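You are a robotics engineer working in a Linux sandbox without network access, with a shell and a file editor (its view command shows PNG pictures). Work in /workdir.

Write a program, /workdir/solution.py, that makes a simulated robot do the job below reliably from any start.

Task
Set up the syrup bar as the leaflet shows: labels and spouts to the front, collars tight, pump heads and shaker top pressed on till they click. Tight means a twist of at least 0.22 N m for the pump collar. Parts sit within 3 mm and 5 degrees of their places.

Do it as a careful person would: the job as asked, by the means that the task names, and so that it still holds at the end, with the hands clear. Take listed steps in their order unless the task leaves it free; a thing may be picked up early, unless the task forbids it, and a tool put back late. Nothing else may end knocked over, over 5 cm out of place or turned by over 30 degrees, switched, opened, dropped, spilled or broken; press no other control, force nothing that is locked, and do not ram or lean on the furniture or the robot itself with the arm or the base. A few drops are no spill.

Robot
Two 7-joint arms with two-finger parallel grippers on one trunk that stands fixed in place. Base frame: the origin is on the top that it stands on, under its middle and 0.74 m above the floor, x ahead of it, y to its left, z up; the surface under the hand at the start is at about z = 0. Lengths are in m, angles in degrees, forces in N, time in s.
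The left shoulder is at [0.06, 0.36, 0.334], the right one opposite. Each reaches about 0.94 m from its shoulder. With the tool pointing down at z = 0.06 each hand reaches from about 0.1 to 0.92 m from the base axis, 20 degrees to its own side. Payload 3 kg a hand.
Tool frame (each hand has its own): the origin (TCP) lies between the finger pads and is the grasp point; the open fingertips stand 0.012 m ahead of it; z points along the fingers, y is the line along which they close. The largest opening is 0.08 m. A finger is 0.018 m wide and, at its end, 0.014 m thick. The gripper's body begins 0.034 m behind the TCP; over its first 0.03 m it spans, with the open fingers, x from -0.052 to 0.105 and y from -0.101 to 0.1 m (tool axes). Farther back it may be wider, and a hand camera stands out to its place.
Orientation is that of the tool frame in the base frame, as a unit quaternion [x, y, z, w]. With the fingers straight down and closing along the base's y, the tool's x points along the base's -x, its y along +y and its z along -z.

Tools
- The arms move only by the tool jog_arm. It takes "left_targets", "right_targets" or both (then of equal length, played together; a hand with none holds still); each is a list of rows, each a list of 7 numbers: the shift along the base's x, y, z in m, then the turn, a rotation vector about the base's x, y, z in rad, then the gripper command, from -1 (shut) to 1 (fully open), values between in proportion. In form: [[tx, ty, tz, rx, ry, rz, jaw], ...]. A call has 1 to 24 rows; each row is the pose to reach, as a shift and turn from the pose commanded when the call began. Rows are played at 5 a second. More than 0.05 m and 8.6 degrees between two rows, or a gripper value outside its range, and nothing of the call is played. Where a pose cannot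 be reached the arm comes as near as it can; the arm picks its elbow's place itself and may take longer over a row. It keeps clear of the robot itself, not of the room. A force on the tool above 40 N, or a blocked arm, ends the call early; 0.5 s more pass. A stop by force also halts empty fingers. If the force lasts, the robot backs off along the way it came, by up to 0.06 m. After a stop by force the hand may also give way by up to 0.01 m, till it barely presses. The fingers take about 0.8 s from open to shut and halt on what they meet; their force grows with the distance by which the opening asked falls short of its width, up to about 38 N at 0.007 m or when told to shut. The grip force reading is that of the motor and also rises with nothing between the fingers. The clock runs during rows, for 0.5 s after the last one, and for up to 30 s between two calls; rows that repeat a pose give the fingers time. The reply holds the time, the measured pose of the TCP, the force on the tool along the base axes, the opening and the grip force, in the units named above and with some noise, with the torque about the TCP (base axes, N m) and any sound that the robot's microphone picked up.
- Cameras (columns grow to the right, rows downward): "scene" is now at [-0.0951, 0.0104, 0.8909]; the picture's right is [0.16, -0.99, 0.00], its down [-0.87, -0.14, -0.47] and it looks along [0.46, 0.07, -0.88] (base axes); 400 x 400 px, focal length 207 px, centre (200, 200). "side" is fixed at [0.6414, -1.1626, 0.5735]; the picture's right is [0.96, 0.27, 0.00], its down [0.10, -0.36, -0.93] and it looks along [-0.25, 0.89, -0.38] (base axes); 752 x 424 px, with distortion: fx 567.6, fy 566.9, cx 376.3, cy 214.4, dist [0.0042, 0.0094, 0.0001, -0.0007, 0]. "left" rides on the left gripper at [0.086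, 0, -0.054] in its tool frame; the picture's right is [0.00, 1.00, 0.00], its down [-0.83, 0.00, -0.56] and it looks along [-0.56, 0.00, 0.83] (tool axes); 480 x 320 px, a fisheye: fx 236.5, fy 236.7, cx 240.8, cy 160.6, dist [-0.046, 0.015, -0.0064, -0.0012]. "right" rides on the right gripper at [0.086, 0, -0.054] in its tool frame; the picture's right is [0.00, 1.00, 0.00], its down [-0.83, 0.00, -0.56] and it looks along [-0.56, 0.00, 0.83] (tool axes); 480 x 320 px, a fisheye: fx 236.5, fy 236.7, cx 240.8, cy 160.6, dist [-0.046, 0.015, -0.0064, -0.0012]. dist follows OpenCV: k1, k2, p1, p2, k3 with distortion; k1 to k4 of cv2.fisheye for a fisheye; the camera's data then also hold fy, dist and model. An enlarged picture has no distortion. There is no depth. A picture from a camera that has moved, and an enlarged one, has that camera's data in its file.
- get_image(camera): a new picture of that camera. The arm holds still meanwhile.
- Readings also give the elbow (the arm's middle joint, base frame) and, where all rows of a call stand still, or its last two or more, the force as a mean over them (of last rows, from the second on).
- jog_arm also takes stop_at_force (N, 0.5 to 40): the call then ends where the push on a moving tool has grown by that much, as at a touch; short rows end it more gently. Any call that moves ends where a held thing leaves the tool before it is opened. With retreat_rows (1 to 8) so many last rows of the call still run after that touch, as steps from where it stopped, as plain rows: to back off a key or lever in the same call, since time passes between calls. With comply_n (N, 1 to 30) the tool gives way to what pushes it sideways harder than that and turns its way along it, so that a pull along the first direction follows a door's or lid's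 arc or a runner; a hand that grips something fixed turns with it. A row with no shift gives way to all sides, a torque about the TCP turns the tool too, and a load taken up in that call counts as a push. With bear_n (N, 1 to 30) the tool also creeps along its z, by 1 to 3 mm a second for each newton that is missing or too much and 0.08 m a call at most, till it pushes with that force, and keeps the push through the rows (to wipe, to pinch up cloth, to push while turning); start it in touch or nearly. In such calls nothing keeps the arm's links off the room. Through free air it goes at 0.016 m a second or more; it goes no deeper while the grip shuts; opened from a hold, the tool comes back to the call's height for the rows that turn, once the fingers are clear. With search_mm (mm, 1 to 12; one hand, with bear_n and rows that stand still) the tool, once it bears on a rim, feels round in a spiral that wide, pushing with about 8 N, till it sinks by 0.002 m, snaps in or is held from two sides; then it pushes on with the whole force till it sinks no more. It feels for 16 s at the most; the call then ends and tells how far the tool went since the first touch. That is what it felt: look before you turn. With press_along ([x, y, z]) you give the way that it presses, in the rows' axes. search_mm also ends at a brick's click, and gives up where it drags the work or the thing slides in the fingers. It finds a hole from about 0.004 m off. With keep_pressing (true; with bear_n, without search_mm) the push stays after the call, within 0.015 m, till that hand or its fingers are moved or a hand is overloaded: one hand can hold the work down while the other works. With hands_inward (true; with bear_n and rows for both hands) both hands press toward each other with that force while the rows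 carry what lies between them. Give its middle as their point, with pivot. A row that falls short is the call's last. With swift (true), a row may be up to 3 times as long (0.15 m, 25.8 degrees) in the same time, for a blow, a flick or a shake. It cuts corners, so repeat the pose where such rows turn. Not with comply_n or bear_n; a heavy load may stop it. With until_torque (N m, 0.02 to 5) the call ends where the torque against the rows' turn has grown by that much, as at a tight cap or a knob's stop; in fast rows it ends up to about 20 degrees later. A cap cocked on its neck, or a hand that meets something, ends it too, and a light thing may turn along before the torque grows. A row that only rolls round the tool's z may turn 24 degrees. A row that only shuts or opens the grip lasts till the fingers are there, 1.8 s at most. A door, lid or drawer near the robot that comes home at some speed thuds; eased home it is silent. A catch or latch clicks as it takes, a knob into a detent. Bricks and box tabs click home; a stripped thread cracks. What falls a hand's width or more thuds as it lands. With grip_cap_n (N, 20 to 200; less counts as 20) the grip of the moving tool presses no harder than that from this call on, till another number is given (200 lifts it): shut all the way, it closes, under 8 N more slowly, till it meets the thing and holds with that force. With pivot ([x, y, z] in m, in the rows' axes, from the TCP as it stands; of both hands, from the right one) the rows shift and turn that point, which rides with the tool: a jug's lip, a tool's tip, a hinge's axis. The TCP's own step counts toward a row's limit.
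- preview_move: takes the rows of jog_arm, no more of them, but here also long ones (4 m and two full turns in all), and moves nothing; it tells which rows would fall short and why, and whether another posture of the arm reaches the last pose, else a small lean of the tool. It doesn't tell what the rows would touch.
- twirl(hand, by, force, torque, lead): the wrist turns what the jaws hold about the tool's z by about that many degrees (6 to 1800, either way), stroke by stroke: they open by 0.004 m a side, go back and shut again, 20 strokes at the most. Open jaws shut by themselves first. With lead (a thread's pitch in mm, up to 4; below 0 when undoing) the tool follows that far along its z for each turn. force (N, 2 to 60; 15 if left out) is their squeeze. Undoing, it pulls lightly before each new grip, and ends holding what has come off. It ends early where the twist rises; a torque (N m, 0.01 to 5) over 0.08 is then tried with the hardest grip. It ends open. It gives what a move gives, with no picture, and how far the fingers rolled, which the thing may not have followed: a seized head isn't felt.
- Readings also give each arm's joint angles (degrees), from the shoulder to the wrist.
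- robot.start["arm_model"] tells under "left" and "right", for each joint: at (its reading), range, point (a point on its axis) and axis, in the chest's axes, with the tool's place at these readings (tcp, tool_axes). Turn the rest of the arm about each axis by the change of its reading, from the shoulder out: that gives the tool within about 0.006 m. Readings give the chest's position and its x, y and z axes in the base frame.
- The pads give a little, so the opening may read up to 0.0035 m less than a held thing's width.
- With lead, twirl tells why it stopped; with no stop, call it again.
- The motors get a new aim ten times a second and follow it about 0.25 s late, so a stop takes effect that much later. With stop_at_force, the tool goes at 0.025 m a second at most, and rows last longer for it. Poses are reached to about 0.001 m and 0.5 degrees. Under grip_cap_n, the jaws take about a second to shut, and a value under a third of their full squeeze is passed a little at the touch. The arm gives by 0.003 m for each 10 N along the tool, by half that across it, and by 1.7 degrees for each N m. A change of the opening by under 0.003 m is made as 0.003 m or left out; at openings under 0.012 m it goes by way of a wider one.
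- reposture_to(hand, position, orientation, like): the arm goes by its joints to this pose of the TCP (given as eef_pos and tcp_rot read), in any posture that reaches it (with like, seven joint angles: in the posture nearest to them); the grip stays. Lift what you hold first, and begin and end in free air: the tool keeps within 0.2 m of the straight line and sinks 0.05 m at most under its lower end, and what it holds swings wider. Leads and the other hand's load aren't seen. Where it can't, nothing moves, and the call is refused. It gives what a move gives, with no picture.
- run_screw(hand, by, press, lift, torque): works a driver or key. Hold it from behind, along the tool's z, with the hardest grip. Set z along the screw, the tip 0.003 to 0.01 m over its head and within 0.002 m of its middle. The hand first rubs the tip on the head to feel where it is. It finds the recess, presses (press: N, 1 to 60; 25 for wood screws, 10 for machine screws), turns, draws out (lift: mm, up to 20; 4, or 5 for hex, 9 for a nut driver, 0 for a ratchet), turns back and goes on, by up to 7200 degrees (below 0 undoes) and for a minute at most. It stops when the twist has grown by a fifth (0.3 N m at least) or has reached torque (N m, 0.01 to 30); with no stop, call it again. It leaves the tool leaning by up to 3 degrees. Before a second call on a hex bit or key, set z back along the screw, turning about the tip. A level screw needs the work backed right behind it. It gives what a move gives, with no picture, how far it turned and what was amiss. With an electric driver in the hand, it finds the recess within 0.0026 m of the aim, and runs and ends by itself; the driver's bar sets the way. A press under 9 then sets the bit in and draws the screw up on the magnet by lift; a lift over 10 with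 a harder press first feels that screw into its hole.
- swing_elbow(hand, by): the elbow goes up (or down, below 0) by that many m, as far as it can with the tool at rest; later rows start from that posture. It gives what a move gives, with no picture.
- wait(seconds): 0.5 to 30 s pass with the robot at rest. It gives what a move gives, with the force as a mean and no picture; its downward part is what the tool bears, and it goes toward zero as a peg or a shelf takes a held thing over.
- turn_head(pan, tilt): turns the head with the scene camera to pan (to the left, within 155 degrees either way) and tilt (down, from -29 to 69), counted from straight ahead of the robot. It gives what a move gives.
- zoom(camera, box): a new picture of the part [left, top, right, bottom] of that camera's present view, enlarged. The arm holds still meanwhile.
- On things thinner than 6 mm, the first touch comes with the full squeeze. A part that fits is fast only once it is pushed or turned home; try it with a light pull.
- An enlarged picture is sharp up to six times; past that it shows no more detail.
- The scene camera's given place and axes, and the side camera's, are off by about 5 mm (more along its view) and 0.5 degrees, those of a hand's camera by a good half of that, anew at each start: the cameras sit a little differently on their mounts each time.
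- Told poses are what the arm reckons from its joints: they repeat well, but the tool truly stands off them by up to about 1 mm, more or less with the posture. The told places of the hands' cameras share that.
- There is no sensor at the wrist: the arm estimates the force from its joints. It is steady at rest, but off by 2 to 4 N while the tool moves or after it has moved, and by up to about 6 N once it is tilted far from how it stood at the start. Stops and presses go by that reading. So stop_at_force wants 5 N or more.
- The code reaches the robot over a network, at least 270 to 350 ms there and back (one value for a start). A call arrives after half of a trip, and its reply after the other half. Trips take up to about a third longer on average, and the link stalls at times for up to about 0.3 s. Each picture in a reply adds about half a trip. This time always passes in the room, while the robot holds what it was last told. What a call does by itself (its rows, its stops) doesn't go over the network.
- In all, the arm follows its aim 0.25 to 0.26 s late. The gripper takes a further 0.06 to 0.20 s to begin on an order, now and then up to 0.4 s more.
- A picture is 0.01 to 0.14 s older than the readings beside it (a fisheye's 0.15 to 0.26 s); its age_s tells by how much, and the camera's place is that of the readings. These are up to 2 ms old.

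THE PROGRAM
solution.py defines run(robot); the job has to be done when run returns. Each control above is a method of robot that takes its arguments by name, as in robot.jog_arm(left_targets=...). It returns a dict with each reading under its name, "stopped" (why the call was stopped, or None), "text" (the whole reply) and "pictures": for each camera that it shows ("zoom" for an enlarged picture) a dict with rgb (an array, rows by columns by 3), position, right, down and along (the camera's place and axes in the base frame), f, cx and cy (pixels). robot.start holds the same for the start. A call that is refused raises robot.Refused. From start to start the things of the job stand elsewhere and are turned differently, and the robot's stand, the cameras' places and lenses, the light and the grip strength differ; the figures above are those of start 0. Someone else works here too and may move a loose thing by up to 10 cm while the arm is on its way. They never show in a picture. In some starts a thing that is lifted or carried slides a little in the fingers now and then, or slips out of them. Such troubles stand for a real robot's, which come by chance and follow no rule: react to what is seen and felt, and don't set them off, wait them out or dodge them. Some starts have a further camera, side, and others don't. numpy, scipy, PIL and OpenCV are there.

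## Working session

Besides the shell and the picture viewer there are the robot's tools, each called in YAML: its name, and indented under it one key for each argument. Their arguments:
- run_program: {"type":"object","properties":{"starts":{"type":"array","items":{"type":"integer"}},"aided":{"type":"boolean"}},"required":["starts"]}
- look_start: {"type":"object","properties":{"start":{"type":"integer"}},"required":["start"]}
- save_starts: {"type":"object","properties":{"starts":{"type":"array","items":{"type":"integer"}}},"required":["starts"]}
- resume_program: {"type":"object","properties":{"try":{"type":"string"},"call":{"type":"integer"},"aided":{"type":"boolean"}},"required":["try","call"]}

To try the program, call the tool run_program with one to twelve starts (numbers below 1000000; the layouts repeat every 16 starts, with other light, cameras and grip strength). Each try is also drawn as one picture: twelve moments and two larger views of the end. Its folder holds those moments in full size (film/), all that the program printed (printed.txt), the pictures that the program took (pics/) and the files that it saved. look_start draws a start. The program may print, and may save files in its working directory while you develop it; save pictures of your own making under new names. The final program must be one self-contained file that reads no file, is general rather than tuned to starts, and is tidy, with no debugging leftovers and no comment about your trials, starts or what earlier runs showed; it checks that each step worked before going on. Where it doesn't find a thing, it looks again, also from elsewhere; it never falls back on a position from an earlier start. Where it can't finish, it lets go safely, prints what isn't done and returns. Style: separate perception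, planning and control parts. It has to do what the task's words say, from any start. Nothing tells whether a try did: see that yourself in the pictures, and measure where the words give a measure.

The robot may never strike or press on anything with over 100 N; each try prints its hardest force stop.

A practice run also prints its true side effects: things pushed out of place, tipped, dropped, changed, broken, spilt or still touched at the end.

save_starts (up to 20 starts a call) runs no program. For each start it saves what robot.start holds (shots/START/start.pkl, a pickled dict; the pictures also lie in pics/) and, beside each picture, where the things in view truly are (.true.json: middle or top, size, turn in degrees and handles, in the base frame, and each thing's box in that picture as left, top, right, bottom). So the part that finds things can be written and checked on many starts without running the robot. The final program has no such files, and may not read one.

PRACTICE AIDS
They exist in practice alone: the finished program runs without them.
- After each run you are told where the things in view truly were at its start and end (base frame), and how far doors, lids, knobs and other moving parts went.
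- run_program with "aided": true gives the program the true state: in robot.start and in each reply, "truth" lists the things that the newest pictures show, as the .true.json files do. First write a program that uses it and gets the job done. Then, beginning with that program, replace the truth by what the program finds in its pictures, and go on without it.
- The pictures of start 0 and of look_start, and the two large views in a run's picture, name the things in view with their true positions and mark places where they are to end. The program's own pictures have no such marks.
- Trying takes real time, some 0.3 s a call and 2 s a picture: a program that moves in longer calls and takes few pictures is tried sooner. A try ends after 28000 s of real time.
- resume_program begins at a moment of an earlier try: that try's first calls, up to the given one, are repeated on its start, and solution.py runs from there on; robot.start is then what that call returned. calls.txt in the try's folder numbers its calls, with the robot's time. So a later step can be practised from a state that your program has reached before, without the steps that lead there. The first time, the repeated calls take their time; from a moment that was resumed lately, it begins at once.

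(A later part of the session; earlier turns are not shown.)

```bash
cd /workdir/dev; cat p3b_grasp.py p4_move.py
```

```text
# ======================================================================================================
# Planning, part 2: the room, the places of the parts, and which hand takes what and how
# ======================================================================================================

STANDOFF = 0.07
SPINS = np.arange(0, 360, 30) * DEG
TILTS = np.array([0, -15, 15, -30, 30, -45]) * DEG
PARKS = {hand: [np.array([swing, -10, 0, -50, 0, 60, 0]) * DEG for swing in swings]
         for hand, swings in (("left", (-25, -30, 15)), ("right", (0, 35, -15)))}


@dataclass(eq=False)
class Thing:
    """`signs` tells for the faces of a flask seen so far how much each looks like its label; `carrier` is the thing
    that this one sits in or on."""
    shape: Shape
    pose: np.ndarray
    signs: dict = field(default_factory=dict)
    carrier: "Thing" = None
    placed: bool = False


class Room:
    """The table's area between the walls, the things on it, those that are not where they were, and the height up
    to which unknown things may stand."""

    def __init__(self):
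        self.area, self.things, self.lost, self.unknown_height = WHOLE_AREA.copy(), [], [], 0.0

    def bulk(self, without=()):
        return [solid for thing in self.things if thing not in without for solid in moved(thing.shape.bulk, thing.pose)]

    def blockers(self, without=()):
        return [solid for thing in self.things if thing not in without for solid in moved(thing.shape.opaque, thing.pose)]

    def solids(self, without=()):
        far, left = self.area[:, 1]
        return [box((-1, 2), (-2, 2), (-1, self.unknown_height)), box((far, 2), (-2, 2), (-1, 3)),
                box((-1, 2), (left, 2), (-1, 3))] + self.bulk(without)

    def all(self, shape):
        return [thing for thing in self.things if thing.shape is shape]

    def pile(self, thing):
        """The thing with all that it carries."""
        return [thing] + [part for rider in self.things + self.lost if rider.carrier is thing for part in self.pile(rider)]

    def move(self, thing, T):
        change = T @ inverse(thing.pose)
        for part in self.pile(thing):
            part.pose = change @ part.pose

    def lose(self, thing):
        pile = self.pile(thing)
        self.lost += [part for part in pile if part in self.things]
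        self.things = [part for part in self.things if part not in pile]

    def add(self, shape, T):
        """Enters a thing that has been found; a lost one comes back with what it carried."""
        thing = next((thing for thing in self.lost if thing.shape is shape), None)
        if thing is None:
            thing = Thing(shape, T)
            self.things += [thing] + [Thing(PUMP, T @ upright(x, 0, RACKED_Z), carrier=thing) for x in RACK_HOLES if shape is RACK]
            return thing
        if shape is RACK and T[:3, 0] @ thing.pose[:3, 0] < 0:
            T = T @ upright(0, 0, 0, np.pi)
        self.move(thing, T)
        self.things += self.pile(thing)
        self.lost = [part for part in self.lost if part not in self.things]
        return thing


@dataclass(eq=False)
class Site:
    """The place of a part: `seat` in the frame of the part at the site `base`. It meets that part `entry` above its
    seat, a light push brings it down to `rest`, and both are measured with it held at each of the heights `looks`."""
    name: str
    shape: Shape
    base: "Site" = None
    seat: tuple = (0, 0, 0)
    entry: float = 0.0
    looks: tuple = ()
    rest: float = 0.0
    thing: Thing = None

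    @property
    def stand(self):
        return self.base.stand if self.base else self.thing

    @property
    def pose(self):
        return upright(*apply(self.base.thing.pose, self.seat), yaw_of(self.stand.pose))

    @property
    def targets(self):
        """The poses that are right for the part."""
        return turned_poses([self.pose]) if HOLDS[self.shape].round else [self.pose]


def leaflet_steps(stand):
    """The sites in the order of the leaflet."""
    base = Site("stand", STAND, thing=stand)
    trough = Site("drip trough", TROUGH, base, (TROUGH_X, TROUGH_Y, FLOOR_Z), 0.006, (0.035, 0.01))
    flasks = [Site(shape.name, shape, base, (x, POCKET_Y, FLOOR_Z), 0.028, (0.058, 0.033)) for shape, x in zip(FLASKS, POCKET_X)]
    pumps = [Site(f"pump of the {flask.name}", PUMP, flask, (0, 0, 0.019), 0.028, (0.145, 0.048)) for flask in flasks]
    collars = [Site(f"collar of the {pump.base.name}", COLLAR, pump, (0, 0, COLLAR_Z), 0.028, (0.088,), 0.0145) for pump in pumps]
    heads = [Site(f"head of the {pump.base.name}", HEAD, pump, (0, 0, 0.145), 0.011, (0.045,), 0.0075) for pump in pumps]
    shaker = Site("sprinkle shaker", SHAKER, base, (RING_X, POCKET_Y, FLOOR_Z), 0.02, (0.05,))
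    return [trough, *flasks, *pumps, *collars, *heads, shaker, Site("shaker top", TOP, shaker, (0, 0, 0.0535), 0.014, (0.05,), 0.008)]


@dataclass
class Hold:
    """How a shape is gripped. The fingertips reach down to `floor` in its frame, at `y`, where it is `width` wide.
    The hand may have any of the `headings` on it, and it is the same after any of the turns `spins`. It is clear
    of its old place after rising by `lift`, and may lean by `max_lean` on its way."""
    floor: float
    width: float
    opening: float
    headings: tuple = (0.0,)
    spins: tuple = tuple(SPINS)
    y: float = 0.0
    lift: float = 0.04
    max_lean: float = 50 * DEG

    @property
    def round(self):
        return len(self.spins) > 2

    def fits(self, width):
        """Whether jaws that are shut down to this width hold the thing."""
        return max(self.width / 2, self.width - 0.005) < width < self.width + 0.004

    def grips(self, tilt):
        """Poses of the tool in the thing's frame."""
        height = self.floor + 0.012 * np.cos(tilt) + 0.009 * abs(np.sin(tilt))
        return [tool_pose((0, self.y, height), heading, tilt) for heading in self.headings]


HOLDS = {
    TROUGH: Hold(0.008, 0.0015, 0.018, (0.0, np.pi), (0.0, np.pi), y=-0.0192, lift=0.06),
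    PUMP: Hold(0.1195, 0.012, 0.03, lift=0.14),
    COLLAR: Hold(0.003, 0.0368, 0.054),
    HEAD: Hold(0.002, 0.028, 0.046, tuple(np.radians([90, -90, 70, 110, -70, -110, 55, 125, -55, -125])), (0.0,)),
    SHAKER: Hold(0.032, 0.044, 0.062, max_lean=12 * DEG),
    TOP: Hold(0.002, 0.0464, 0.064),
    **{flask: Hold(0.116, 0.028, 0.05, tuple(SPINS), (0.0,), lift=0.06, max_lean=10 * DEG) for flask in FLASKS}}


def load_balls(shape, held):
    """Balls on the tool that cover a shape held at this pose in the tool's frame."""
    rows = []
    for solid in moved(shape.bulk, held):
        half = np.add(solid.half, (solid.radius, solid.radius, 0))
        axis = half.argmax()
        radius = max(0.008, solid.radius if solid.radius and axis == 2 else np.linalg.norm(np.delete(half, axis)))
        end = max(0.0, half[axis] - 0.6 * radius)
        rows += [(8, *apply(solid.frame, along * np.eye(3)[axis]), radius) for along in np.linspace(-end, end, int(1.5 * end / radius) + 2)]
    return np.array(rows)


def turned_poses(poses):
    return [T @ upright(0, 0, 0, spin) for T in poses for spin in SPINS]


def view_pose(point, heading, tilt, distance):
    """The tool pose from which the hand camera looks straight at the point."""
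    tool = tool_pose((0, 0, 0), heading, tilt)
    return shifted(tool, point - apply(tool @ CAMERA_ON_TOOL, distance * UP))


@dataclass
class Reach:
    """A hand goes along `path` from `posture`, while the other arm rests at `park`, within `space`."""
    cost: float
    hand: str
    path: list
    posture: np.ndarray
    park: np.ndarray
    space: Space


class Planner:
    """Chooses hands, grips and postures. `body` tells how the arms stand now; reaches like the `failed` ones are shunned."""

    def __init__(self, body, room):
        self.body, self.room, self.failed = body, room, []

    def space(self, hand, other_posture, without=(), **load):
        arms = self.body.arms
        return Space(arms[hand], self.room.solids(without), arms[OTHER[hand]], other_posture, **load)

    def reaches(self, hand, paths, opening=0.08, without=(), near=None):
        """The ways of going along any of the paths, the best first."""
        near = self.body.posture(hand) if near is None else near
        crowded = apart(paths[0][0], self.body.arms[OTHER[hand]].base) < 0.35
        found = []
        for rank, park in enumerate(PARKS[OTHER[hand]][:3 if crowded else 1]):
            space = self.space(hand, park, without, opening=opening)
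            for path in paths:
                handicap = 0.5 * (rank > 0) + 3 * sum(old.hand == hand and np.abs(old.path[0] - path[0]).max() < 0.1 for old in self.failed)
                found += [Reach(cost + handicap, hand, path, q, park, space) for cost, q in space.best_postures(path, near)[:2]]
            if any(reach.cost < 2.2 for reach in found):
                break
        return sorted(found, key=lambda reach: reach.cost)

    def change_cost(self, hand):
        """What it costs to use this hand if the other one has to be parked first."""
        return 0.8 * (not any(self.body.is_at(OTHER[hand], park) for park in PARKS[OTHER[hand]]))

    def views(self, point, headings, distance, hands=HANDS, without=(), tilts=TILTS[:5]):
        """Reaches from which a hand camera has a free view of the point, the best first."""
        found, blockers = [], self.room.blockers(without)
        for tilt in tilts:
            if any(reach.cost < 1.5 + 3 * abs(tilt) for reach in found):
                continue
            tools = [view_pose(point, heading, tilt, distance) for heading in headings]
            paths = [[T] for T in tools if not hidden(point[None], (T @ CAMERA_ON_TOOL)[:3, 3], blockers)[0]]
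            for hand in hands if paths else ():
                for reach in self.reaches(hand, paths):
                    shadow = arm_shadow(self.body.arms[hand], reach.posture, 5) + arm_shadow(self.body.arms[OTHER[hand]], reach.park)
                    if not hidden(point[None], (reach.path[0] @ CAMERA_ON_TOOL)[:3, 3], shadow)[0]:
                        found.append(replace(reach, cost=reach.cost + 3 * abs(tilt) + self.change_cost(hand)))
        return sorted(found, key=lambda reach: reach.cost)

    def pickings(self, hand, thing, grip):
        hold = HOLDS[thing.shape]
        grasps = [thing.pose @ upright(0, 0, 0, spin) @ grip for spin in hold.spins]
        return self.reaches(hand, [[backed(T, STANDOFF), T, raised(T, hold.lift)] for T in grasps], hold.opening)

    def placings(self, hand, thing, grip, targets, height, near=None):
        hold = HOLDS[thing.shape]
        grasps = [target @ grip for target in targets]
        without = [thing] + (self.room.all(PUMP) if thing.shape is COLLAR else [])
        return self.reaches(hand, [[raised(T, height), T, backed(T, STANDOFF)] for T in grasps], hold.opening, without, near)

    def carrying(self, hand, other_posture, thing, held):
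        hold = HOLDS[thing.shape]
        return self.space(hand, other_posture, [thing], opening=hold.width, load=load_balls(thing.shape, held), max_lean=hold.max_lean)

    def connects(self, thing, grip, picking, placing):
        lifted = self.body.arms[picking.hand].follow(picking.posture[None], picking.path)[0][-1, 0]
        return self.carrying(picking.hand, placing.park, thing, inverse(grip)).way(lifted, placing.posture) is not None

    def transfer(self, thing, targets, height, tilts=TILTS, limit=np.inf):
        """The best (grip, pickings) that cost less than `limit` for taking the thing to one of the target poses, or None."""
        best = None
        for tilt in tilts:
            for hand in sorted(HANDS, key=self.change_cost):
                for rank, grip in enumerate(HOLDS[thing.shape].grips(tilt)):
                    handicap = 4 * abs(tilt) + self.change_cost(hand) + 0.2 * (rank // 2) * (thing.shape is HEAD)
                    picks = self.pickings(hand, thing, grip) if handicap + 0.5 < limit else []
                    if picks and handicap + picks[0].cost < limit:
                        for place in self.placings(hand, thing, grip, targets, height, picks[0].posture)[:3]:
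                            cost = handicap + picks[0].cost + place.cost
                            if cost < limit and self.connects(thing, grip, picks[0], place):
                                best, limit = (grip, picks), cost
        return best

    def free_spots(self, thing):
        """Upright poses where the thing can be put by, the roomiest first: on the bare table between the arms, or
        for a pump in its rack."""
        if thing.shape is PUMP:
            holes = [rack.pose @ upright(x, 0, RACKED_Z) for rack in self.room.all(RACK) for x in RACK_HOLES]
            return [T for T in holes if all(apart(T, pump.pose) > 0.02 for pump in self.room.all(PUMP) if pump is not thing)]
        points = lattice(np.arange(0.18, 0.56, 0.02), np.arange(-0.34, 0.35, 0.02), [0.01])
        points = points[points[:, 1] < self.room.area[1, 1] - 0.16]
        bases = [cylinder(0.2, (0, 0.3), *arm.base[:2, 3]) for arm in self.body.arms.values()]
        room = distances(self.room.bulk([thing]) + bases, points).min(1) - thing.shape.radius
        merit = np.minimum(room, 0.07) - 0.06 * np.linalg.norm(points[:, :2] - (0.3, 0), axis=1)
        spots = []
        for k in np.argsort(-merit):
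            if room[k] > 0.02 and all(np.linalg.norm(points[k, :2] - spot[:2, 3]) > 0.07 for spot in spots):
                spots.append(upright(*points[k, :2]))
        return spots


# ======================================================================================================
# Control, part 1: moves and pictures
# ======================================================================================================

GIVE = 0.0006


class Refusal(Trouble):
    """The robot would not make a move, and stands as it stood."""


class Body:
    """The arms and grippers, with their latest readings, and the poses and openings last asked of them."""

    def __init__(self, robot):
        self.robot, self.readings = robot, robot.start
        self.arms = {hand: Arm(hand, robot.start["arm_model"][hand]) for hand in HANDS}
        self.jaws = {hand: 0.08 for hand in HANDS}
        self.aims = {hand: self.tool(hand) for hand in HANDS}

    def call(self, name, **arguments):
        try:
            reply = getattr(self.robot, name)(**arguments)
        except self.robot.Refused as refusal:
            raise Refusal(f"{name} was refused: {refusal}") from None
        if "left_eef_pos" in reply:
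            self.readings = reply
        return reply

    def tool(self, hand):
        return pose(self.readings[hand + "_eef_pos"], Rotation.from_quat(self.readings[hand + "_tcp_rot"]).as_matrix())

    def posture(self, hand):
        return self.arms[hand].from_readings(self.readings[hand + "_joint angles"])

    def is_at(self, hand, posture):
        return (np.abs(self.posture(hand) - posture).max() < 15 * DEG
                and np.abs(self.tool(hand) - self.arms[hand].tool(posture)).max() < 0.02)

    def width(self, hand):
        return self.readings[hand + "_width"]

    def jog(self, hand, steps, **options):
        """Plays rows of shifts and turns, with the jaws as they were last told."""
        rows = [[*map(float, step), self.jaws[hand] / 0.04 - 1] for step in steps]
        reply = self.call("jog_arm", **{hand + "_targets": rows}, **options)
        aim, last = self.aims[hand], np.array(rows[-1])
        aim = pose(aim[:3, 3] + last[:3], Rotation.from_rotvec(last[3:6]).as_matrix() @ aim[:3, :3])
        strayed = reply["stopped"] or "bear_n" in options or np.linalg.norm(aim[:3, 3] - self.tool(hand)[:3, 3]) > 0.003
        self.aims[hand] = self.tool(hand) if strayed else aim
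        return reply

    def move(self, hand, T, stride=0.02, **options):
        """Goes straight to T in rows no longer than `stride`. Returns whether it got there unhindered."""
        aim = self.aims[hand]
        change = np.r_[T[:3, 3] - aim[:3, 3], rotation_between(aim, T)]
        count = min(24, int(max(np.linalg.norm(change[:3]) / stride, np.linalg.norm(change[3:]) / (7.7 * DEG))) + 1)
        reply = self.jog(hand, np.arange(1, count + 1)[:, None] / count * change, **options)
        return not reply["stopped"] and np.linalg.norm(T[:3, 3] - self.tool(hand)[:3, 3]) < 0.008

    def glide(self, hand, T, stride=0.02, **options):
        """Goes straight to T through what ought to be free air."""
        if not self.move(hand, T, stride, **options):
            raise Trouble("the hand did not get through")

    def settle(self, hand, T, tolerance=0.0004, angle=0.5 * DEG):
        """Corrects what is left between the tool and T. The joints stick a little, so it goes by halves."""
        for _ in range(5):
            here = self.tool(hand)
            error = np.r_[T[:3, 3] - here[:3, 3], rotation_between(here, T)]
            if np.linalg.norm(error[:3] * [1, 1, 0.4]) < tolerance and np.linalg.norm(error[3:]) < angle:
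                return
            self.jog(hand, [0.6 * error])

    def push_down(self, hand, travel, force):
        """Goes down slowly by `travel` and by what the arm then gives, or till it presses with the force."""
        self.move(hand, raised(self.aims[hand], -travel - 0.003 - GIVE * force), 0.002, stop_at_force=force)

    def feel_for_hole(self, hand, force=12):
        self.jog(hand, np.zeros((3, 6)), bear_n=force, search_mm=4, press_along=[0, 0, -1])
        self.jog(hand, [[0, 0, GIVE * force / 2, 0, 0, 0]])

    def twirl(self, hand, **arguments):
        reply = self.call("twirl", hand=hand, **arguments)
        self.aims[hand], self.jaws[hand] = self.tool(hand), self.width(hand)
        return reply

    def heard(self, *sounds):
        return any(sound in line for line in self.readings["text"].splitlines() if line.startswith("heard") for sound in sounds)

    def grip(self, hand, opening):
        self.jaws[hand] = opening
        self.jog(hand, np.zeros((1, 6)))

    def reposture(self, hand, q):
        """Moves the joints straight to the posture. Returns whether the robot made that move."""
        arm, T = self.arms[hand], self.arms[hand].tool(q)
        for _ in range(3):
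            with suppress(Refusal):
                reply = self.call("reposture_to", hand=hand, position=T[:3, 3].tolist(), like=arm.to_readings(q).tolist(),
                                  orientation=Rotation.from_matrix(T[:3, :3]).as_quat().tolist())
                self.aims[hand] = self.tool(hand) if reply["stopped"] else T
                if reply["stopped"]:
                    raise Trouble(f"the arm stopped on its way: {reply['stopped']}")
                return True
        return False

    def hand_shadow(self, hand):
        """Solids that stand for a hand's palm and fingers in the view of its own camera."""
        solids, inner = [box(span(0, 0.02), span(0, 0.1), (-0.1, -0.034))], self.width(hand) / 2
        for side in (-1, 1):
            solids += [box(span(0, 0.0095), sorted((side * inner, side * (inner + 0.016))), (-0.009, 0.012)),
                       box(span(0, 0.0115), sorted((side * (inner + 0.002), side * (inner + 0.027))), (-0.04, -0.009))]
        return moved(solids, self.tool(hand))

    def shadow(self, camera):
        """Solids that stand for the parts of the robot that may be in a camera's view."""
        arms = [solid for hand in HANDS for solid in arm_shadow(self.arms[hand], self.posture(hand), 5 if hand == camera else 8)]
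        return HEAD_POST[:2] + arms + (self.hand_shadow(camera) if camera in HANDS else [])


class Cameras:
    """Takes pictures, with what is known of the cameras' mounts and of what stands in their view."""

    def __init__(self, body, room):
        self.body, self.room = body, room
        self.mounts = {camera: np.eye(4) for camera in (*HANDS, "scene")}
        self.lenses = {camera: Picture(body.readings["pictures"][camera], camera) for camera in self.mounts}

    def picture(self, data, camera, without=()):
        return Picture(data, camera, self.mounts[camera], self.body.shadow(camera) + self.room.blockers(without))

    def zoom(self, camera, low, high):
        return self.body.call("zoom", camera=camera, box=[int(v) for v in (*low, *high)])["pictures"]["zoom"]

    def overview(self):
        """The whole table in one picture, put together from enlarged tiles of the scene camera's view."""
        lens = self.lenses["scene"]
        side, middle = int(min(0.47 * lens.focal[0], lens.size[0] / 4)), lens.size // 2
        tiles = [[self.zoom("scene", middle + side * np.array([i, j]), middle + side * np.array([i + 1, j + 1]))
                  for i in range(-2, 2)] for j in (-1, 0)]
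        rgb = np.vstack([np.hstack([tile["rgb"] for tile in row]) for row in tiles])
        return self.picture({**tiles[0][0], "rgb": rgb}, "scene")

    def closeup(self, hand, points, margin, without=()):
        """An enlarged picture from a hand's camera that shows the points and a margin round them."""
        lens = self.lenses[hand]
        lens.pose = self.body.tool(hand) @ CAMERA_ON_TOOL @ self.mounts[hand]
        uv = lens.project(points)
        pixels = margin * lens.focal[0] / np.linalg.norm(points - lens.eye, axis=1, keepdims=True)
        low, high = (np.clip(corner, (70, 5), lens.size - (70, 5)) for corner in ((uv - pixels).min(0), (uv + pixels).max(0)))
        spare = np.maximum(60 - (high - low), 0) / 2
        return self.picture(self.zoom(hand, np.maximum(low - spare, 0), np.minimum(high + spare, lens.size)), hand, without)
```

```bash
cd /workdir/dev; cat p5_scout.py
```

```text
# ======================================================================================================
# Control, part 2: getting about, and looking for things
# ======================================================================================================

INVENTORY = {STAND: 1, RACK: 1, **{flask: 1 for flask in FLASKS}, SHAKER: 1, TROUGH: 1, COLLAR: 4, HEAD: 4, TOP: 1}
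SURE, DOUBTFUL, PRINTED = 0.75, 0.42, 0.22


class NoWay(Trouble):
    """The arm can't be brought to where it is wanted."""


class Missing(Trouble):
    def __init__(self, thing):
        super().__init__(f"the {thing.shape.name} is not where it was")
        self.thing = thing


class Mover:
    """Takes the hands about the room, with what they carry."""

    def __init__(self, body, planner):
        self.body, self.planner = body, planner
        self.loads = {hand: None for hand in HANDS}

    def space(self, hand):
        other = self.body.posture(OTHER[hand])
        if self.loads[hand]:
            return self.planner.carrying(hand, other, *self.loads[hand])
        return self.planner.space(hand, other, opening=self.body.width(hand))

    def steer(self, hand, goal):
        """Takes the tool by rows along the line that a move of the joints to the goal would give it."""
        start = self.body.posture(hand)
        steps = np.linspace(0, 1, int(np.abs(goal - start).max() / (20 * DEG)) + 2)[:, None]
        poses = self.body.arms[hand].tool(start + steps * (goal - start))
        if not self.space(hand).allows(start, poses):
            return False
        for T in poses[1:]:
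            self.body.glide(hand, T)
        return True

    def travel(self, hand, goal):
        """Returns whether the tool got to where the posture has it."""
        for _ in range(4):
            way = [] if self.body.is_at(hand, goal) else self.space(hand).way(self.body.posture(hand), goal)
            if way is None:
                return False
            refused = next((q for q in way if not self.body.reposture(hand, q)), None)
            if refused is None:
                return True
            if not self.steer(hand, refused):
                return False
            if refused is way[-1]:
                return True
        return False

    def park(self, hand):
        if not any(self.travel(hand, posture) for posture in PARKS[hand]):
            raise Trouble(f"there is no way to park the {hand} arm")

    def park_both(self):
        for hand in sorted(HANDS, key=lambda hand: self.body.tool(hand)[2, 3]):
            self.park(hand)

    def go(self, reaches):
        """Goes to the start of the first of these reaches that there is a way to, and returns it."""
        for reach in reaches[:8]:
            hand = reach.hand
            if self.travel(OTHER[hand], reach.park) and self.travel(hand, reach.posture):
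                if self.body.is_at(hand, reach.posture) or reach.space.allows(self.body.posture(hand), reach.path):
                    return reach
            self.planner.failed.append(reach)
        raise NoWay("there is no way to get there")


class Scout:
    """Finds the things, and keeps their poses in the room up to date."""

    def __init__(self, body, room, planner, mover):
        self.body, self.room, self.planner, self.mover = body, room, planner, mover
        self.cameras = Cameras(body, room)
        self.doubts = []
        self.ground = lattice(np.arange(0.04, 0.72, 0.03), np.arange(-0.8, 0.82, 0.03), [0.01])
        self.unseen = np.ones(len(self.ground), bool)

    def explore(self):
        """Learns the room and the cameras' mounts, and finds all parts. Returns the stand."""
        body, room = self.body, self.room
        extent = body.arms["left"].balls(np.array([body.posture("left"), PARKS["left"][0]]), ARM_BALLS)[..., 1] + ARM_BALLS[:, 4]
        room.area[1, 1], room.unknown_height = extent.max() + 0.03, 0.27
        self.mover.park_both()
        stand = self.find_stand()
        room.unknown_height = 0.17
        for hand in HANDS:
            self.calibrate_hand(hand, stand)
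        self.mover.park_both()
        picture = self.cameras.overview()
        picture.blockers = body.shadow("scene")
        seen = locate(STAND, stand.pose, picture, 0.025, 1 * DEG, UNCALIBRATED)
        self.cameras.mounts["scene"] = calibrate(STAND, [picture], [seen.pose], known=stand.pose)[1]
        room.things = [stand]
        self.find_furniture(picture)
        picture.blockers += room.blockers()
        self.take_stock(picture, room.area)
        self.search(INVENTORY)
        room.unknown_height = 0.0
        return stand

    def find_furniture(self, picture):
        self.room.area = table_edges(picture, table_colour(picture, np.array([[0.1, 0.5], [-0.45, 0.4]])))
        self.room.things.append(Thing(LEAFLET, spot_leaflet(picture, self.room.area).pose))

    def find_stand(self):
        for pan, tilt in ((0, 62), (15, 56), (-15, 56)):
            self.body.call("turn_head", pan=pan, tilt=tilt)
            picture, self.room.things = self.cameras.overview(), []
            self.find_furniture(picture)
            for score, T in spot(STAND, picture, self.room.area, 1, self.room.bulk(), UNCALIBRATED):
                if score > DOUBTFUL:
                    return self.room.add(STAND, upright(*T[:2, 3], 0, yaw_of(T)))
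        raise Trouble("the stand is not to be seen")

    def calibrate_hand(self, hand, stand):
        """Learns a hand camera's mount from two opposite views of the stand, between which only the wrist turns."""
        above, axis = stand.pose[:3, 3] + 0.2 * UP, yaw_of(stand.pose)
        paths = [[tool_pose(above, first + way * angle) for angle in (0, np.pi / 2, np.pi)]
                 for first in axis + np.radians([0, 180, 20, 160, 200, 340]) for way in (1, -1)]
        path = self.mover.go(self.planner.reaches(hand, paths)).path
        pictures, fits = [], []
        for turns in ([], path[1:]):
            for T in turns:
                self.body.glide(hand, T)
            pictures.append(self.cameras.closeup(hand, apply(self.body.tool(hand), [[-0.06, 0, 0.18]]), 0.125, [stand]))
            guesses = [stand.pose] if fits or hand != HANDS[0] else [stand.pose, stand.pose @ upright(0, 0, 0, np.pi)]
            fits.append(max((locate(STAND, T, pictures[-1], 0.024, 1.5 * DEG, UNCALIBRATED) for T in guesses), key=lambda fit: fit.support))
            stand.pose = upright(*fits[-1].pose[:2, 3], 0, yaw_of(fits[-1].pose))
        fit, self.cameras.mounts[hand] = calibrate(STAND, pictures, [fit.pose for fit in fits])
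        stand.pose = fit.pose

    def lacking(self, shape):
        return INVENTORY[shape] - len(self.room.all(shape))

    def take_stock(self, picture, area):
        """Adds the things that are still lacking and that the picture shows within the area."""
        for shape in filter(self.lacking, INVENTORY):
            for score, T in spot(shape, picture, area, self.lacking(shape), self.room.bulk()):
                if distances(self.room.bulk(), T[:3, 3] + 0.01 * UP).min() < min(shape.radius, 0.014):
                    continue
                if score > SURE and self.lacking(shape):
                    self.room.add(shape, upright(*T[:2, 3], 0, yaw_of(T))).signs = label_signs(T, picture) if shape in FLASKS else {}
                    picture.blockers += moved(shape.opaque, T)
                elif score > DOUBTFUL and picture.camera == "scene":
                    self.doubts.append((score, shape, T))
        inside = ((self.ground[:, :2] > area[:, 0]) & (self.ground[:, :2] < area[:, 1])).all(1)
        self.unseen &= ~(inside & picture.shows(picture.project(self.ground), 20) & ~hidden(self.ground, picture.eye, picture.blockers, -0.012))

    def lookout(self):
        """The next point worth a close look: a doubtful sighting, else the middle of the largest patch not yet seen."""
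        self.doubts = sorted((doubt for doubt in self.doubts if self.lacking(doubt[1])), key=lambda doubt: doubt[0])
        if self.doubts:
            return self.doubts.pop()[2][:3, 3] + 0.02 * UP
        left = self.room.area[1, 1]
        bases = [cylinder(0.1, (0, 0.3), *arm.base[:2, 3]) for arm in self.body.arms.values()] + HEAD_POST[:1]
        points = self.ground[self.unseen & (np.abs(self.ground[:, 1] - left + 0.65) < 0.6) & (distances(self.room.bulk() + bases, self.ground).min(1) > 0.015)]
        if not len(points):
            return None
        worth = np.exp(-(np.linalg.norm(points[:, :2] - (0.25, left - 0.65), axis=1) / 0.45) ** 2)
        return points[((np.linalg.norm(points[:, None] - points, axis=-1) < 0.09) @ worth).argmax()]

    def search(self, shapes, looks=14):
        """Looks about with the hand cameras till none of these shapes is lacking, or nothing is left to look at."""
        for _ in range(looks):
            point = self.lookout() if any(map(self.lacking, shapes)) else None
            if point is None:
                return
            self.unseen &= np.linalg.norm(self.ground - point, axis=1) > 0.035
            with suppress(NoWay):
                self.look_round(self.mover.go(self.planner.views(point, SPINS, 0.3)).hand, point)

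    def find(self, shape):
        """Looks for a lacking thing: first round the place where it was lost, then all over the table."""
        room = self.room
        room.unknown_height = max(solid.frame[2, 3] + solid.half[2] for solid in (PUMP if shape is RACK else shape).bulk) + 0.01
        for thing in room.lost:
            self.doubts.append((1.0, thing.shape, thing.pose))
            self.unseen |= np.linalg.norm(self.ground[:, :2] - thing.pose[:2, 3], axis=1) < 0.13
        try:
            self.search([shape], 2)
            for _ in range(2):
                if self.lacking(shape):
                    self.mover.park_both()
                    self.take_stock(self.cameras.overview(), room.area)
                    self.search([shape], 10)
                    self.unseen |= bool(self.lacking(shape))
        finally:
            room.unknown_height = 0.0
        if self.lacking(shape):
            raise Trouble(f"a {shape.name} is not to be found")

    def look_round(self, hand, point, reach=0.12):
        area = np.column_stack([point[:2] - reach, np.minimum(point[:2] + reach, self.room.area[:, 1])])
        self.take_stock(self.cameras.closeup(hand, point[None], reach + 0.02), area)

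    def looks_of(self, thing):
        """The shape that a thing shows: a pump's collar counts as a part of it."""
        return COLLARED_PUMP if thing.shape is PUMP and len(self.room.pile(thing)) > 1 else thing.shape

    def measure(self, thing, picture, radius, swing):
        """Updates the thing's pose from the picture."""
        fit = locate(self.looks_of(thing), thing.pose, picture, radius, swing)
        if fit.support < 0.3 or fit.count < 40:
            raise Missing(thing)
        measured = upright(*fit.pose[:2, 3], thing.pose[2, 3], yaw_of(fit.pose))
        if thing.shape is TROUGH and abs(picture.pose[:3, 0] @ thing.pose[:3, 0]) < 0.7:
            measured = measured @ upright((inverse(measured) @ thing.pose)[0, 3], 0)
        self.room.move(thing, measured)
        if thing.shape in FLASKS:
            for quarter, sign in label_signs(measured, picture).items():
                thing.signs[quarter] = max(sign, thing.signs.get(quarter, 0))

    def inspect(self, hand, thing, radius=0.012, swing=6 * DEG):
        """Measures a thing in a close-up of its own."""
        points = apply(thing.pose, thing.shape.points)
        self.measure(thing, self.cameras.closeup(hand, points, radius + 0.004, [thing]), radius, swing)

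    def inspect_load(self, hand, site=None):
        """Measures how the hand holds its part, and in the same picture where the base of its site stands."""
        tool, (thing, held) = self.body.tool(hand), self.mover.loads[hand]
        points, shown = apply(tool @ held, thing.shape.points), [thing]
        if site:
            base = site.base.thing
            there = apply(base.pose, base.shape.points)
            points = np.vstack([points, there[np.linalg.norm(there - site.pose[:3, 3], axis=1) < (0.06 if base.shape is PUMP else 0.16)]])
            shown += self.room.pile(base) if base.shape is PUMP else [base]
        picture = self.cameras.closeup(hand, points, 0.008, shown)
        fit = locate_in_hand(thing.shape, tool @ held, tool, picture)
        if fit.support < 0.25:
            raise Trouble(f"the {thing.shape.name} is not seen in the hand")
        thing.pose, self.mover.loads[hand] = fit.pose, (thing, inverse(tool) @ fit.pose)
        if site:
            picture.blockers += moved(thing.shape.bulk + thing.shape.opaque, thing.pose)
            self.measure(base, picture, 0.005, 1 * DEG if base.shape is STAND else 4 * DEG)

    def look_past_load(self, hand, base):
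        """Shifts the hand, where that is needed for its camera to see the base past the part that it holds."""
        tool, (thing, held) = self.body.aims[hand], self.mover.loads[hand]
        side, space, lens = tool[:3, 1], self.mover.space(hand), self.cameras.lenses[hand]
        riding = self.body.hand_shadow(hand) + moved(thing.shape.opaque, tool @ held)
        shifts = [0 * side, 0.018 * side, -0.018 * side] + [distance * np.cross(side, UP) for distance in (0.02, 0.04, 0.06)]
        counts = np.zeros(len(shifts))
        for k, shift in enumerate(shifts):
            if k == 0 or space.allows(self.body.posture(hand), [shifted(tool, shift / 2), shifted(tool, shift)]):
                lens.pose = shifted(tool, shift) @ CAMERA_ON_TOOL
                lens.blockers = moved(riding, pose(shift)) + self.room.blockers([thing] + self.room.pile(base))
                counts[k] = len(Outline(self.looks_of(base), base.pose, lens).points)
        choice = np.argmax(counts >= 0.75 * counts.max())
        if choice:
            self.body.glide(hand, shifted(tool, shifts[choice]))

    def look_across(self, trough, hand):
        """Measures the trough from its side, where both its ends show."""
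        headings = yaw_of(trough.pose) + np.radians([90, -90, 70, 110, -70, -110])
        self.inspect(self.mover.go(self.planner.views(trough.pose[:3, 3], headings, 0.24, [hand], [trough])).hand, trough)

    def read_label(self, flask):
        """Looks at a flask till the face with its label is known, and makes that face its front."""
        for _ in range(4):
            unseen = [quarter for quarter in range(4) if quarter not in flask.signs]
            printed = [quarter for quarter, sign in flask.signs.items() if sign > PRINTED]
            if printed or len(unseen) == 1:
                front = max(printed, key=flask.signs.get) if printed else unseen[0]
                flask.pose = flask.pose @ upright(0, 0, 0, front * np.pi / 2)
                flask.signs = {(quarter - front) % 4: sign for quarter, sign in flask.signs.items()}
                return
            if not unseen:
                flask.signs = {}
                continue
            toward = [yaw_of(flask.pose) + (quarter + 1) * np.pi / 2 for quarter in unseen]
            point, views = flask.pose[:3, 3] + 0.06 * UP, []
            for wanted in (2, 1):
                headings = [h for h in yaw_of(flask.pose) + np.arange(8) * np.pi / 4 if (np.cos(h - np.array(toward)) > 0.5).sum() >= wanted]
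                views += [replace(view, cost=view.cost - 2 * wanted) for view in self.planner.views(point, headings, 0.25, HANDS, [flask], (10 * DEG, 0.0, 25 * DEG))]
            self.inspect(self.mover.go(sorted(views, key=lambda view: view.cost)).hand, flask)
        raise Trouble(f"the label of the {flask.shape.name} is not to be seen")
```

```bash
cd /workdir/dev; cat p6_job.py
```

```text
# ======================================================================================================
# Control, part 3: handling the parts
# ======================================================================================================

THREAD_TRAVEL, THREAD_PITCH_MM, COLLAR_TORQUE = 0.0065, 3.3, 0.4


class Hands:
    """The skills. `retreats` holds for each hand the pose in free air that it goes back to when a step fails."""

    def __init__(self, body, room, planner, mover, scout):
        self.body, self.room, self.planner, self.mover, self.scout = body, room, planner, mover, scout
        self.loads, self.retreats = mover.loads, {}

    def straddle(self, thing, picks):
        """Brings the open jaws round the thing. Returns the hand."""
        body, hold, hand, planned = self.body, HOLDS[thing.shape], picks[0].hand, thing.pose
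        if thing.shape is TROUGH:
            self.scout.look_across(thing, hand)
        reach = self.mover.go(picks)
        body.grip(hand, hold.opening)

        def grasp():
            if hold.round:
                return shifted(reach.path[1], thing.pose[:3, 3] - planned[:3, 3])
            return thing.pose @ inverse(planned) @ reach.path[1]

        self.scout.inspect(hand, thing)
        self.retreats[hand] = backed(grasp(), STANDOFF)
        self.planner.failed.append(reach)
        body.glide(hand, backed(grasp(), STANDOFF - 0.02))
        body.glide(hand, grasp(), stop_at_force=10)
        self.planner.failed.pop()
        self.scout.inspect(hand, thing, 0.003, 2 * DEG)
        body.settle(hand, grasp(), 0.0006)
        return hand

    def grasp(self, hand, thing, grip):
        held = inverse(self.body.tool(hand)) @ thing.pose
        if thing.shape is TROUGH and held[0, 0] * grip[0, 0] < 0:
            held = held @ upright(0, 0, 0, np.pi)
        self.body.grip(hand, 0.0)
        if not HOLDS[thing.shape].fits(self.body.width(hand)):
            self.body.grip(hand, HOLDS[thing.shape].opening)
            raise Trouble(f"the jaws did not close on the {thing.shape.name}")
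        self.loads[hand], thing.carrier = (thing, held), None

    def pick(self, thing, grip, picks):
        """Takes the thing and lifts it. Returns the hand."""
        hand = self.straddle(thing, picks)
        self.grasp(hand, thing, grip)
        self.retreats[hand] = raised(self.body.aims[hand], HOLDS[thing.shape].lift)
        self.body.glide(hand, self.retreats[hand], 0.015)
        del self.retreats[hand]
        return hand

    def seating(self, hand, target):
        """The tool pose that puts the held part at the target; a round one may keep its turn."""
        thing, held = self.loads[hand]
        if HOLDS[thing.shape].round:
            target = upright(*target[:3, 3], yaw_of(self.body.tool(hand) @ held))
        return target @ inverse(held)

    def carry(self, hand, targets, height):
        """Takes the held part to this height above one of the targets, and returns that one."""
        thing, held = self.loads[hand]
        reach = self.mover.go(self.planner.placings(hand, thing, inverse(held), targets, height))
        self.retreats[hand] = reach.path[0]
        return reach.path[1] @ held

    def bring(self, hand, site):
        """Brings the held part to just above its site. Returns the tool pose that seats it."""
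        self.carry(hand, site.targets, site.looks[0])
        if site.base.shape is not STAND:
            self.scout.look_past_load(hand, site.base.thing)
        for height, lower in zip(site.looks, site.looks[1:] + (site.entry + 0.003,)):
            self.scout.inspect_load(hand, site)
            seated = self.seating(hand, site.pose)
            self.body.glide(hand, raised(seated, height))
            self.retreats[hand] = raised(seated, site.looks[0])
            self.body.glide(hand, raised(seated, lower), stop_at_force=8)
        self.body.settle(hand, raised(seated, lower), 0.0004, 0.2 * DEG if site.shape is TROUGH else 0.6 * DEG)
        return seated

    def above(self, hand, T):
        return self.body.tool(hand)[2, 3] - T[2, 3]

    def push(self, hand, seated, force):
        self.body.push_down(hand, self.above(hand, seated), force)
        if not self.holds(hand):
            raise Trouble("the part slipped from the fingers")

    def lower(self, hand, site, seated):
        """Lowers the part into its site as far as a light push takes it."""
        self.push(hand, seated, 7)
        if self.above(hand, seated) > site.rest + 0.0015:
            self.push(hand, seated, 11)
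        if self.above(hand, seated) > (site.rest + site.entry) / 2:
            self.body.feel_for_hole(hand)
        if self.above(hand, seated) > site.rest + 0.002:
            raise Trouble(f"the {site.name} does not go in")

    def press(self, hand, seated):
        """Presses the held part down. Returns whether it clicked."""
        for force in (22, 32):
            self.push(hand, seated, force)
            if self.body.heard("snap", "click"):
                return True
        return False

    def screw(self, hand, site):
        """Turns the collar between the open jaws down its thread. Returns whether it became tight."""
        body, lowest = self.body, site.pose[2, 3] + 0.0205
        body.glide(hand, raised(body.aims[hand], lowest + THREAD_TRAVEL + 0.0015 - body.tool(hand)[2, 3]), stop_at_force=8)
        turned = 0
        for _ in range(3):
            lead = np.clip((body.tool(hand)[2, 3] - lowest) * 400, 0.2, THREAD_PITCH_MM)
            reply = body.twirl(hand, by=900, force=22, torque=COLLAR_TORQUE, lead=float(lead))
            turned += reply["fingers rolled"]
            if "torque asked for" in (reply["stopped"] or ""):
                return turned > 500
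        return False

    def holds(self, hand):
        return bool(self.loads[hand]) and HOLDS[self.loads[hand][0].shape].fits(self.body.width(hand))

    def let_go(self, hand, opening=None):
        thing, held = self.loads[hand]
        T = self.body.tool(hand) @ held
        self.body.grip(hand, opening or HOLDS[thing.shape].opening)
        self.loads[hand], self.retreats[hand] = None, backed(self.body.tool(hand), STANDOFF)
        thing.pose = upright(*T[:3, 3], yaw_of(T))

    def withdraw(self, hand):
        if hand in self.retreats:
            self.body.glide(hand, self.retreats.pop(hand))

    def put_by(self, hand, spots):
        """Sets the held part down at one of the free spots."""
        thing = self.loads[hand][0]
        height = HOLDS[thing.shape].lift
        target = self.carry(hand, turned_poses(spots), height)
        self.scout.inspect_load(hand)
        seated = self.seating(hand, upright(*target[:3, 3], yaw_of(target)))
        self.body.glide(hand, raised(seated, height))
        self.body.glide(hand, raised(seated, 0.012), stop_at_force=8)
        self.push(hand, seated, 7)
        self.let_go(hand)
        thing.pose[2, 3], thing.carrier = target[2, 3], self.room.all(RACK)[0] if thing.shape is PUMP else None
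        self.withdraw(hand)

    def recover(self):
        """After a failed step: notes what has fallen, and brings the hands back into free air."""
        for hand in HANDS:
            if self.loads[hand] and not self.holds(hand):
                thing, self.loads[hand] = self.loads[hand][0], None
                thing.pose = upright(*self.body.tool(hand)[:2, 3])
                self.room.lose(thing)
            if hand in self.retreats:
                self.body.move(hand, self.retreats.pop(hand))


# ======================================================================================================
# Control, part 4: the job
# ======================================================================================================

ATTEMPTS = 8


class Job:
    def __init__(self, robot):
        self.body, self.room = Body(robot), Room()
        self.planner = Planner(self.body, self.room)
        self.mover = Mover(self.body, self.planner)
        self.scout = Scout(self.body, self.room, self.planner, self.mover)
        self.hands = Hands(self.body, self.room, self.planner, self.mover, self.scout)
        self.sites = []

    def loose(self, site):
        """The parts that could go to the site, the nearest first."""
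        for shape in dict.fromkeys(thing.shape for thing in self.room.lost if thing.shape is not PUMP):
            if self.scout.lacking(shape):
                self.scout.find(shape)
        if all(thing.placed for thing in self.room.all(site.shape)):
            self.scout.find(RACK if site.shape is PUMP else site.shape)
        return sorted((thing for thing in self.room.all(site.shape) if not thing.placed), key=lambda thing: apart(thing.pose, site.pose))

    def fetch(self, site):
        """Picks up a part for the site, by way of a free spot where no one grip serves. Returns the hand."""
        for _ in range(3):
            things = self.loose(site)
            if site.shape in FLASKS:
                self.scout.read_label(things[0])
            for thing in things:
                plan = self.planner.transfer(thing, site.targets, site.looks[0], TILTS[:1] if site.shape is COLLAR else TILTS)
                if plan:
                    return self.hands.pick(thing, *plan)
            self.relay(things)
        raise Trouble(f"the {site.shape.name} can't be taken to its place")

    def relay(self, things):
        for thing in things:
            for spot in self.planner.free_spots(thing)[:5]:
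                plan = self.planner.transfer(thing, turned_poses([spot]), HOLDS[thing.shape].lift)
                if plan:
                    return self.hands.put_by(self.hands.pick(thing, *plan), [spot])
        raise Trouble(f"the {things[0].shape.name} is out of reach")

    def mount(self, site):
        hands = self.hands
        hand = next((hand for hand in HANDS if hands.loads[hand]), None) or self.fetch(site)
        thing = hands.loads[hand][0]
        seated = hands.bring(hand, site)
        hands.lower(hand, site, seated)
        fast = hands.press(hand, seated) if site.shape in (HEAD, TOP) else True
        hands.let_go(hand, 0.046 if site.shape is COLLAR else None)
        site.thing, thing.carrier, thing.placed = thing, site.base.thing, True
        thing.pose = upright(*site.pose[:3, 3], yaw_of(thing.pose))
        if site.shape is COLLAR:
            fast = hands.screw(hand, site)
            hands.retreats[hand] = backed(self.body.tool(hand), STANDOFF)
        hands.withdraw(hand)
        self.check(hand, site, fast)

    def check(self, hand, site, fast):
        try:
            self.scout.inspect(hand, site.thing, 0.005)
        except Missing:
            print("not seen", site.name)
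        if not fast:
            print("not fast", site.name)

    def fill(self, site):
        for attempt in range(ATTEMPTS):
            try:
                return self.mount(site)
            except Trouble as trouble:
                self.note(site, trouble)
                self.hands.recover()
                if isinstance(trouble, Missing) and not trouble.thing.placed and trouble.thing.shape is not STAND:
                    self.room.lose(trouble.thing.carrier or trouble.thing)
        raise Trouble(f"the {site.name} could not be fitted")

    def note(self, site, trouble):
        print(f"{site.name}: {trouble}")


def run(robot):
    job = Job(robot)
    job.sites = leaflet_steps(job.scout.explore())
    for site in job.sites:
        job.fill(site)
    job.mover.park_both()
```

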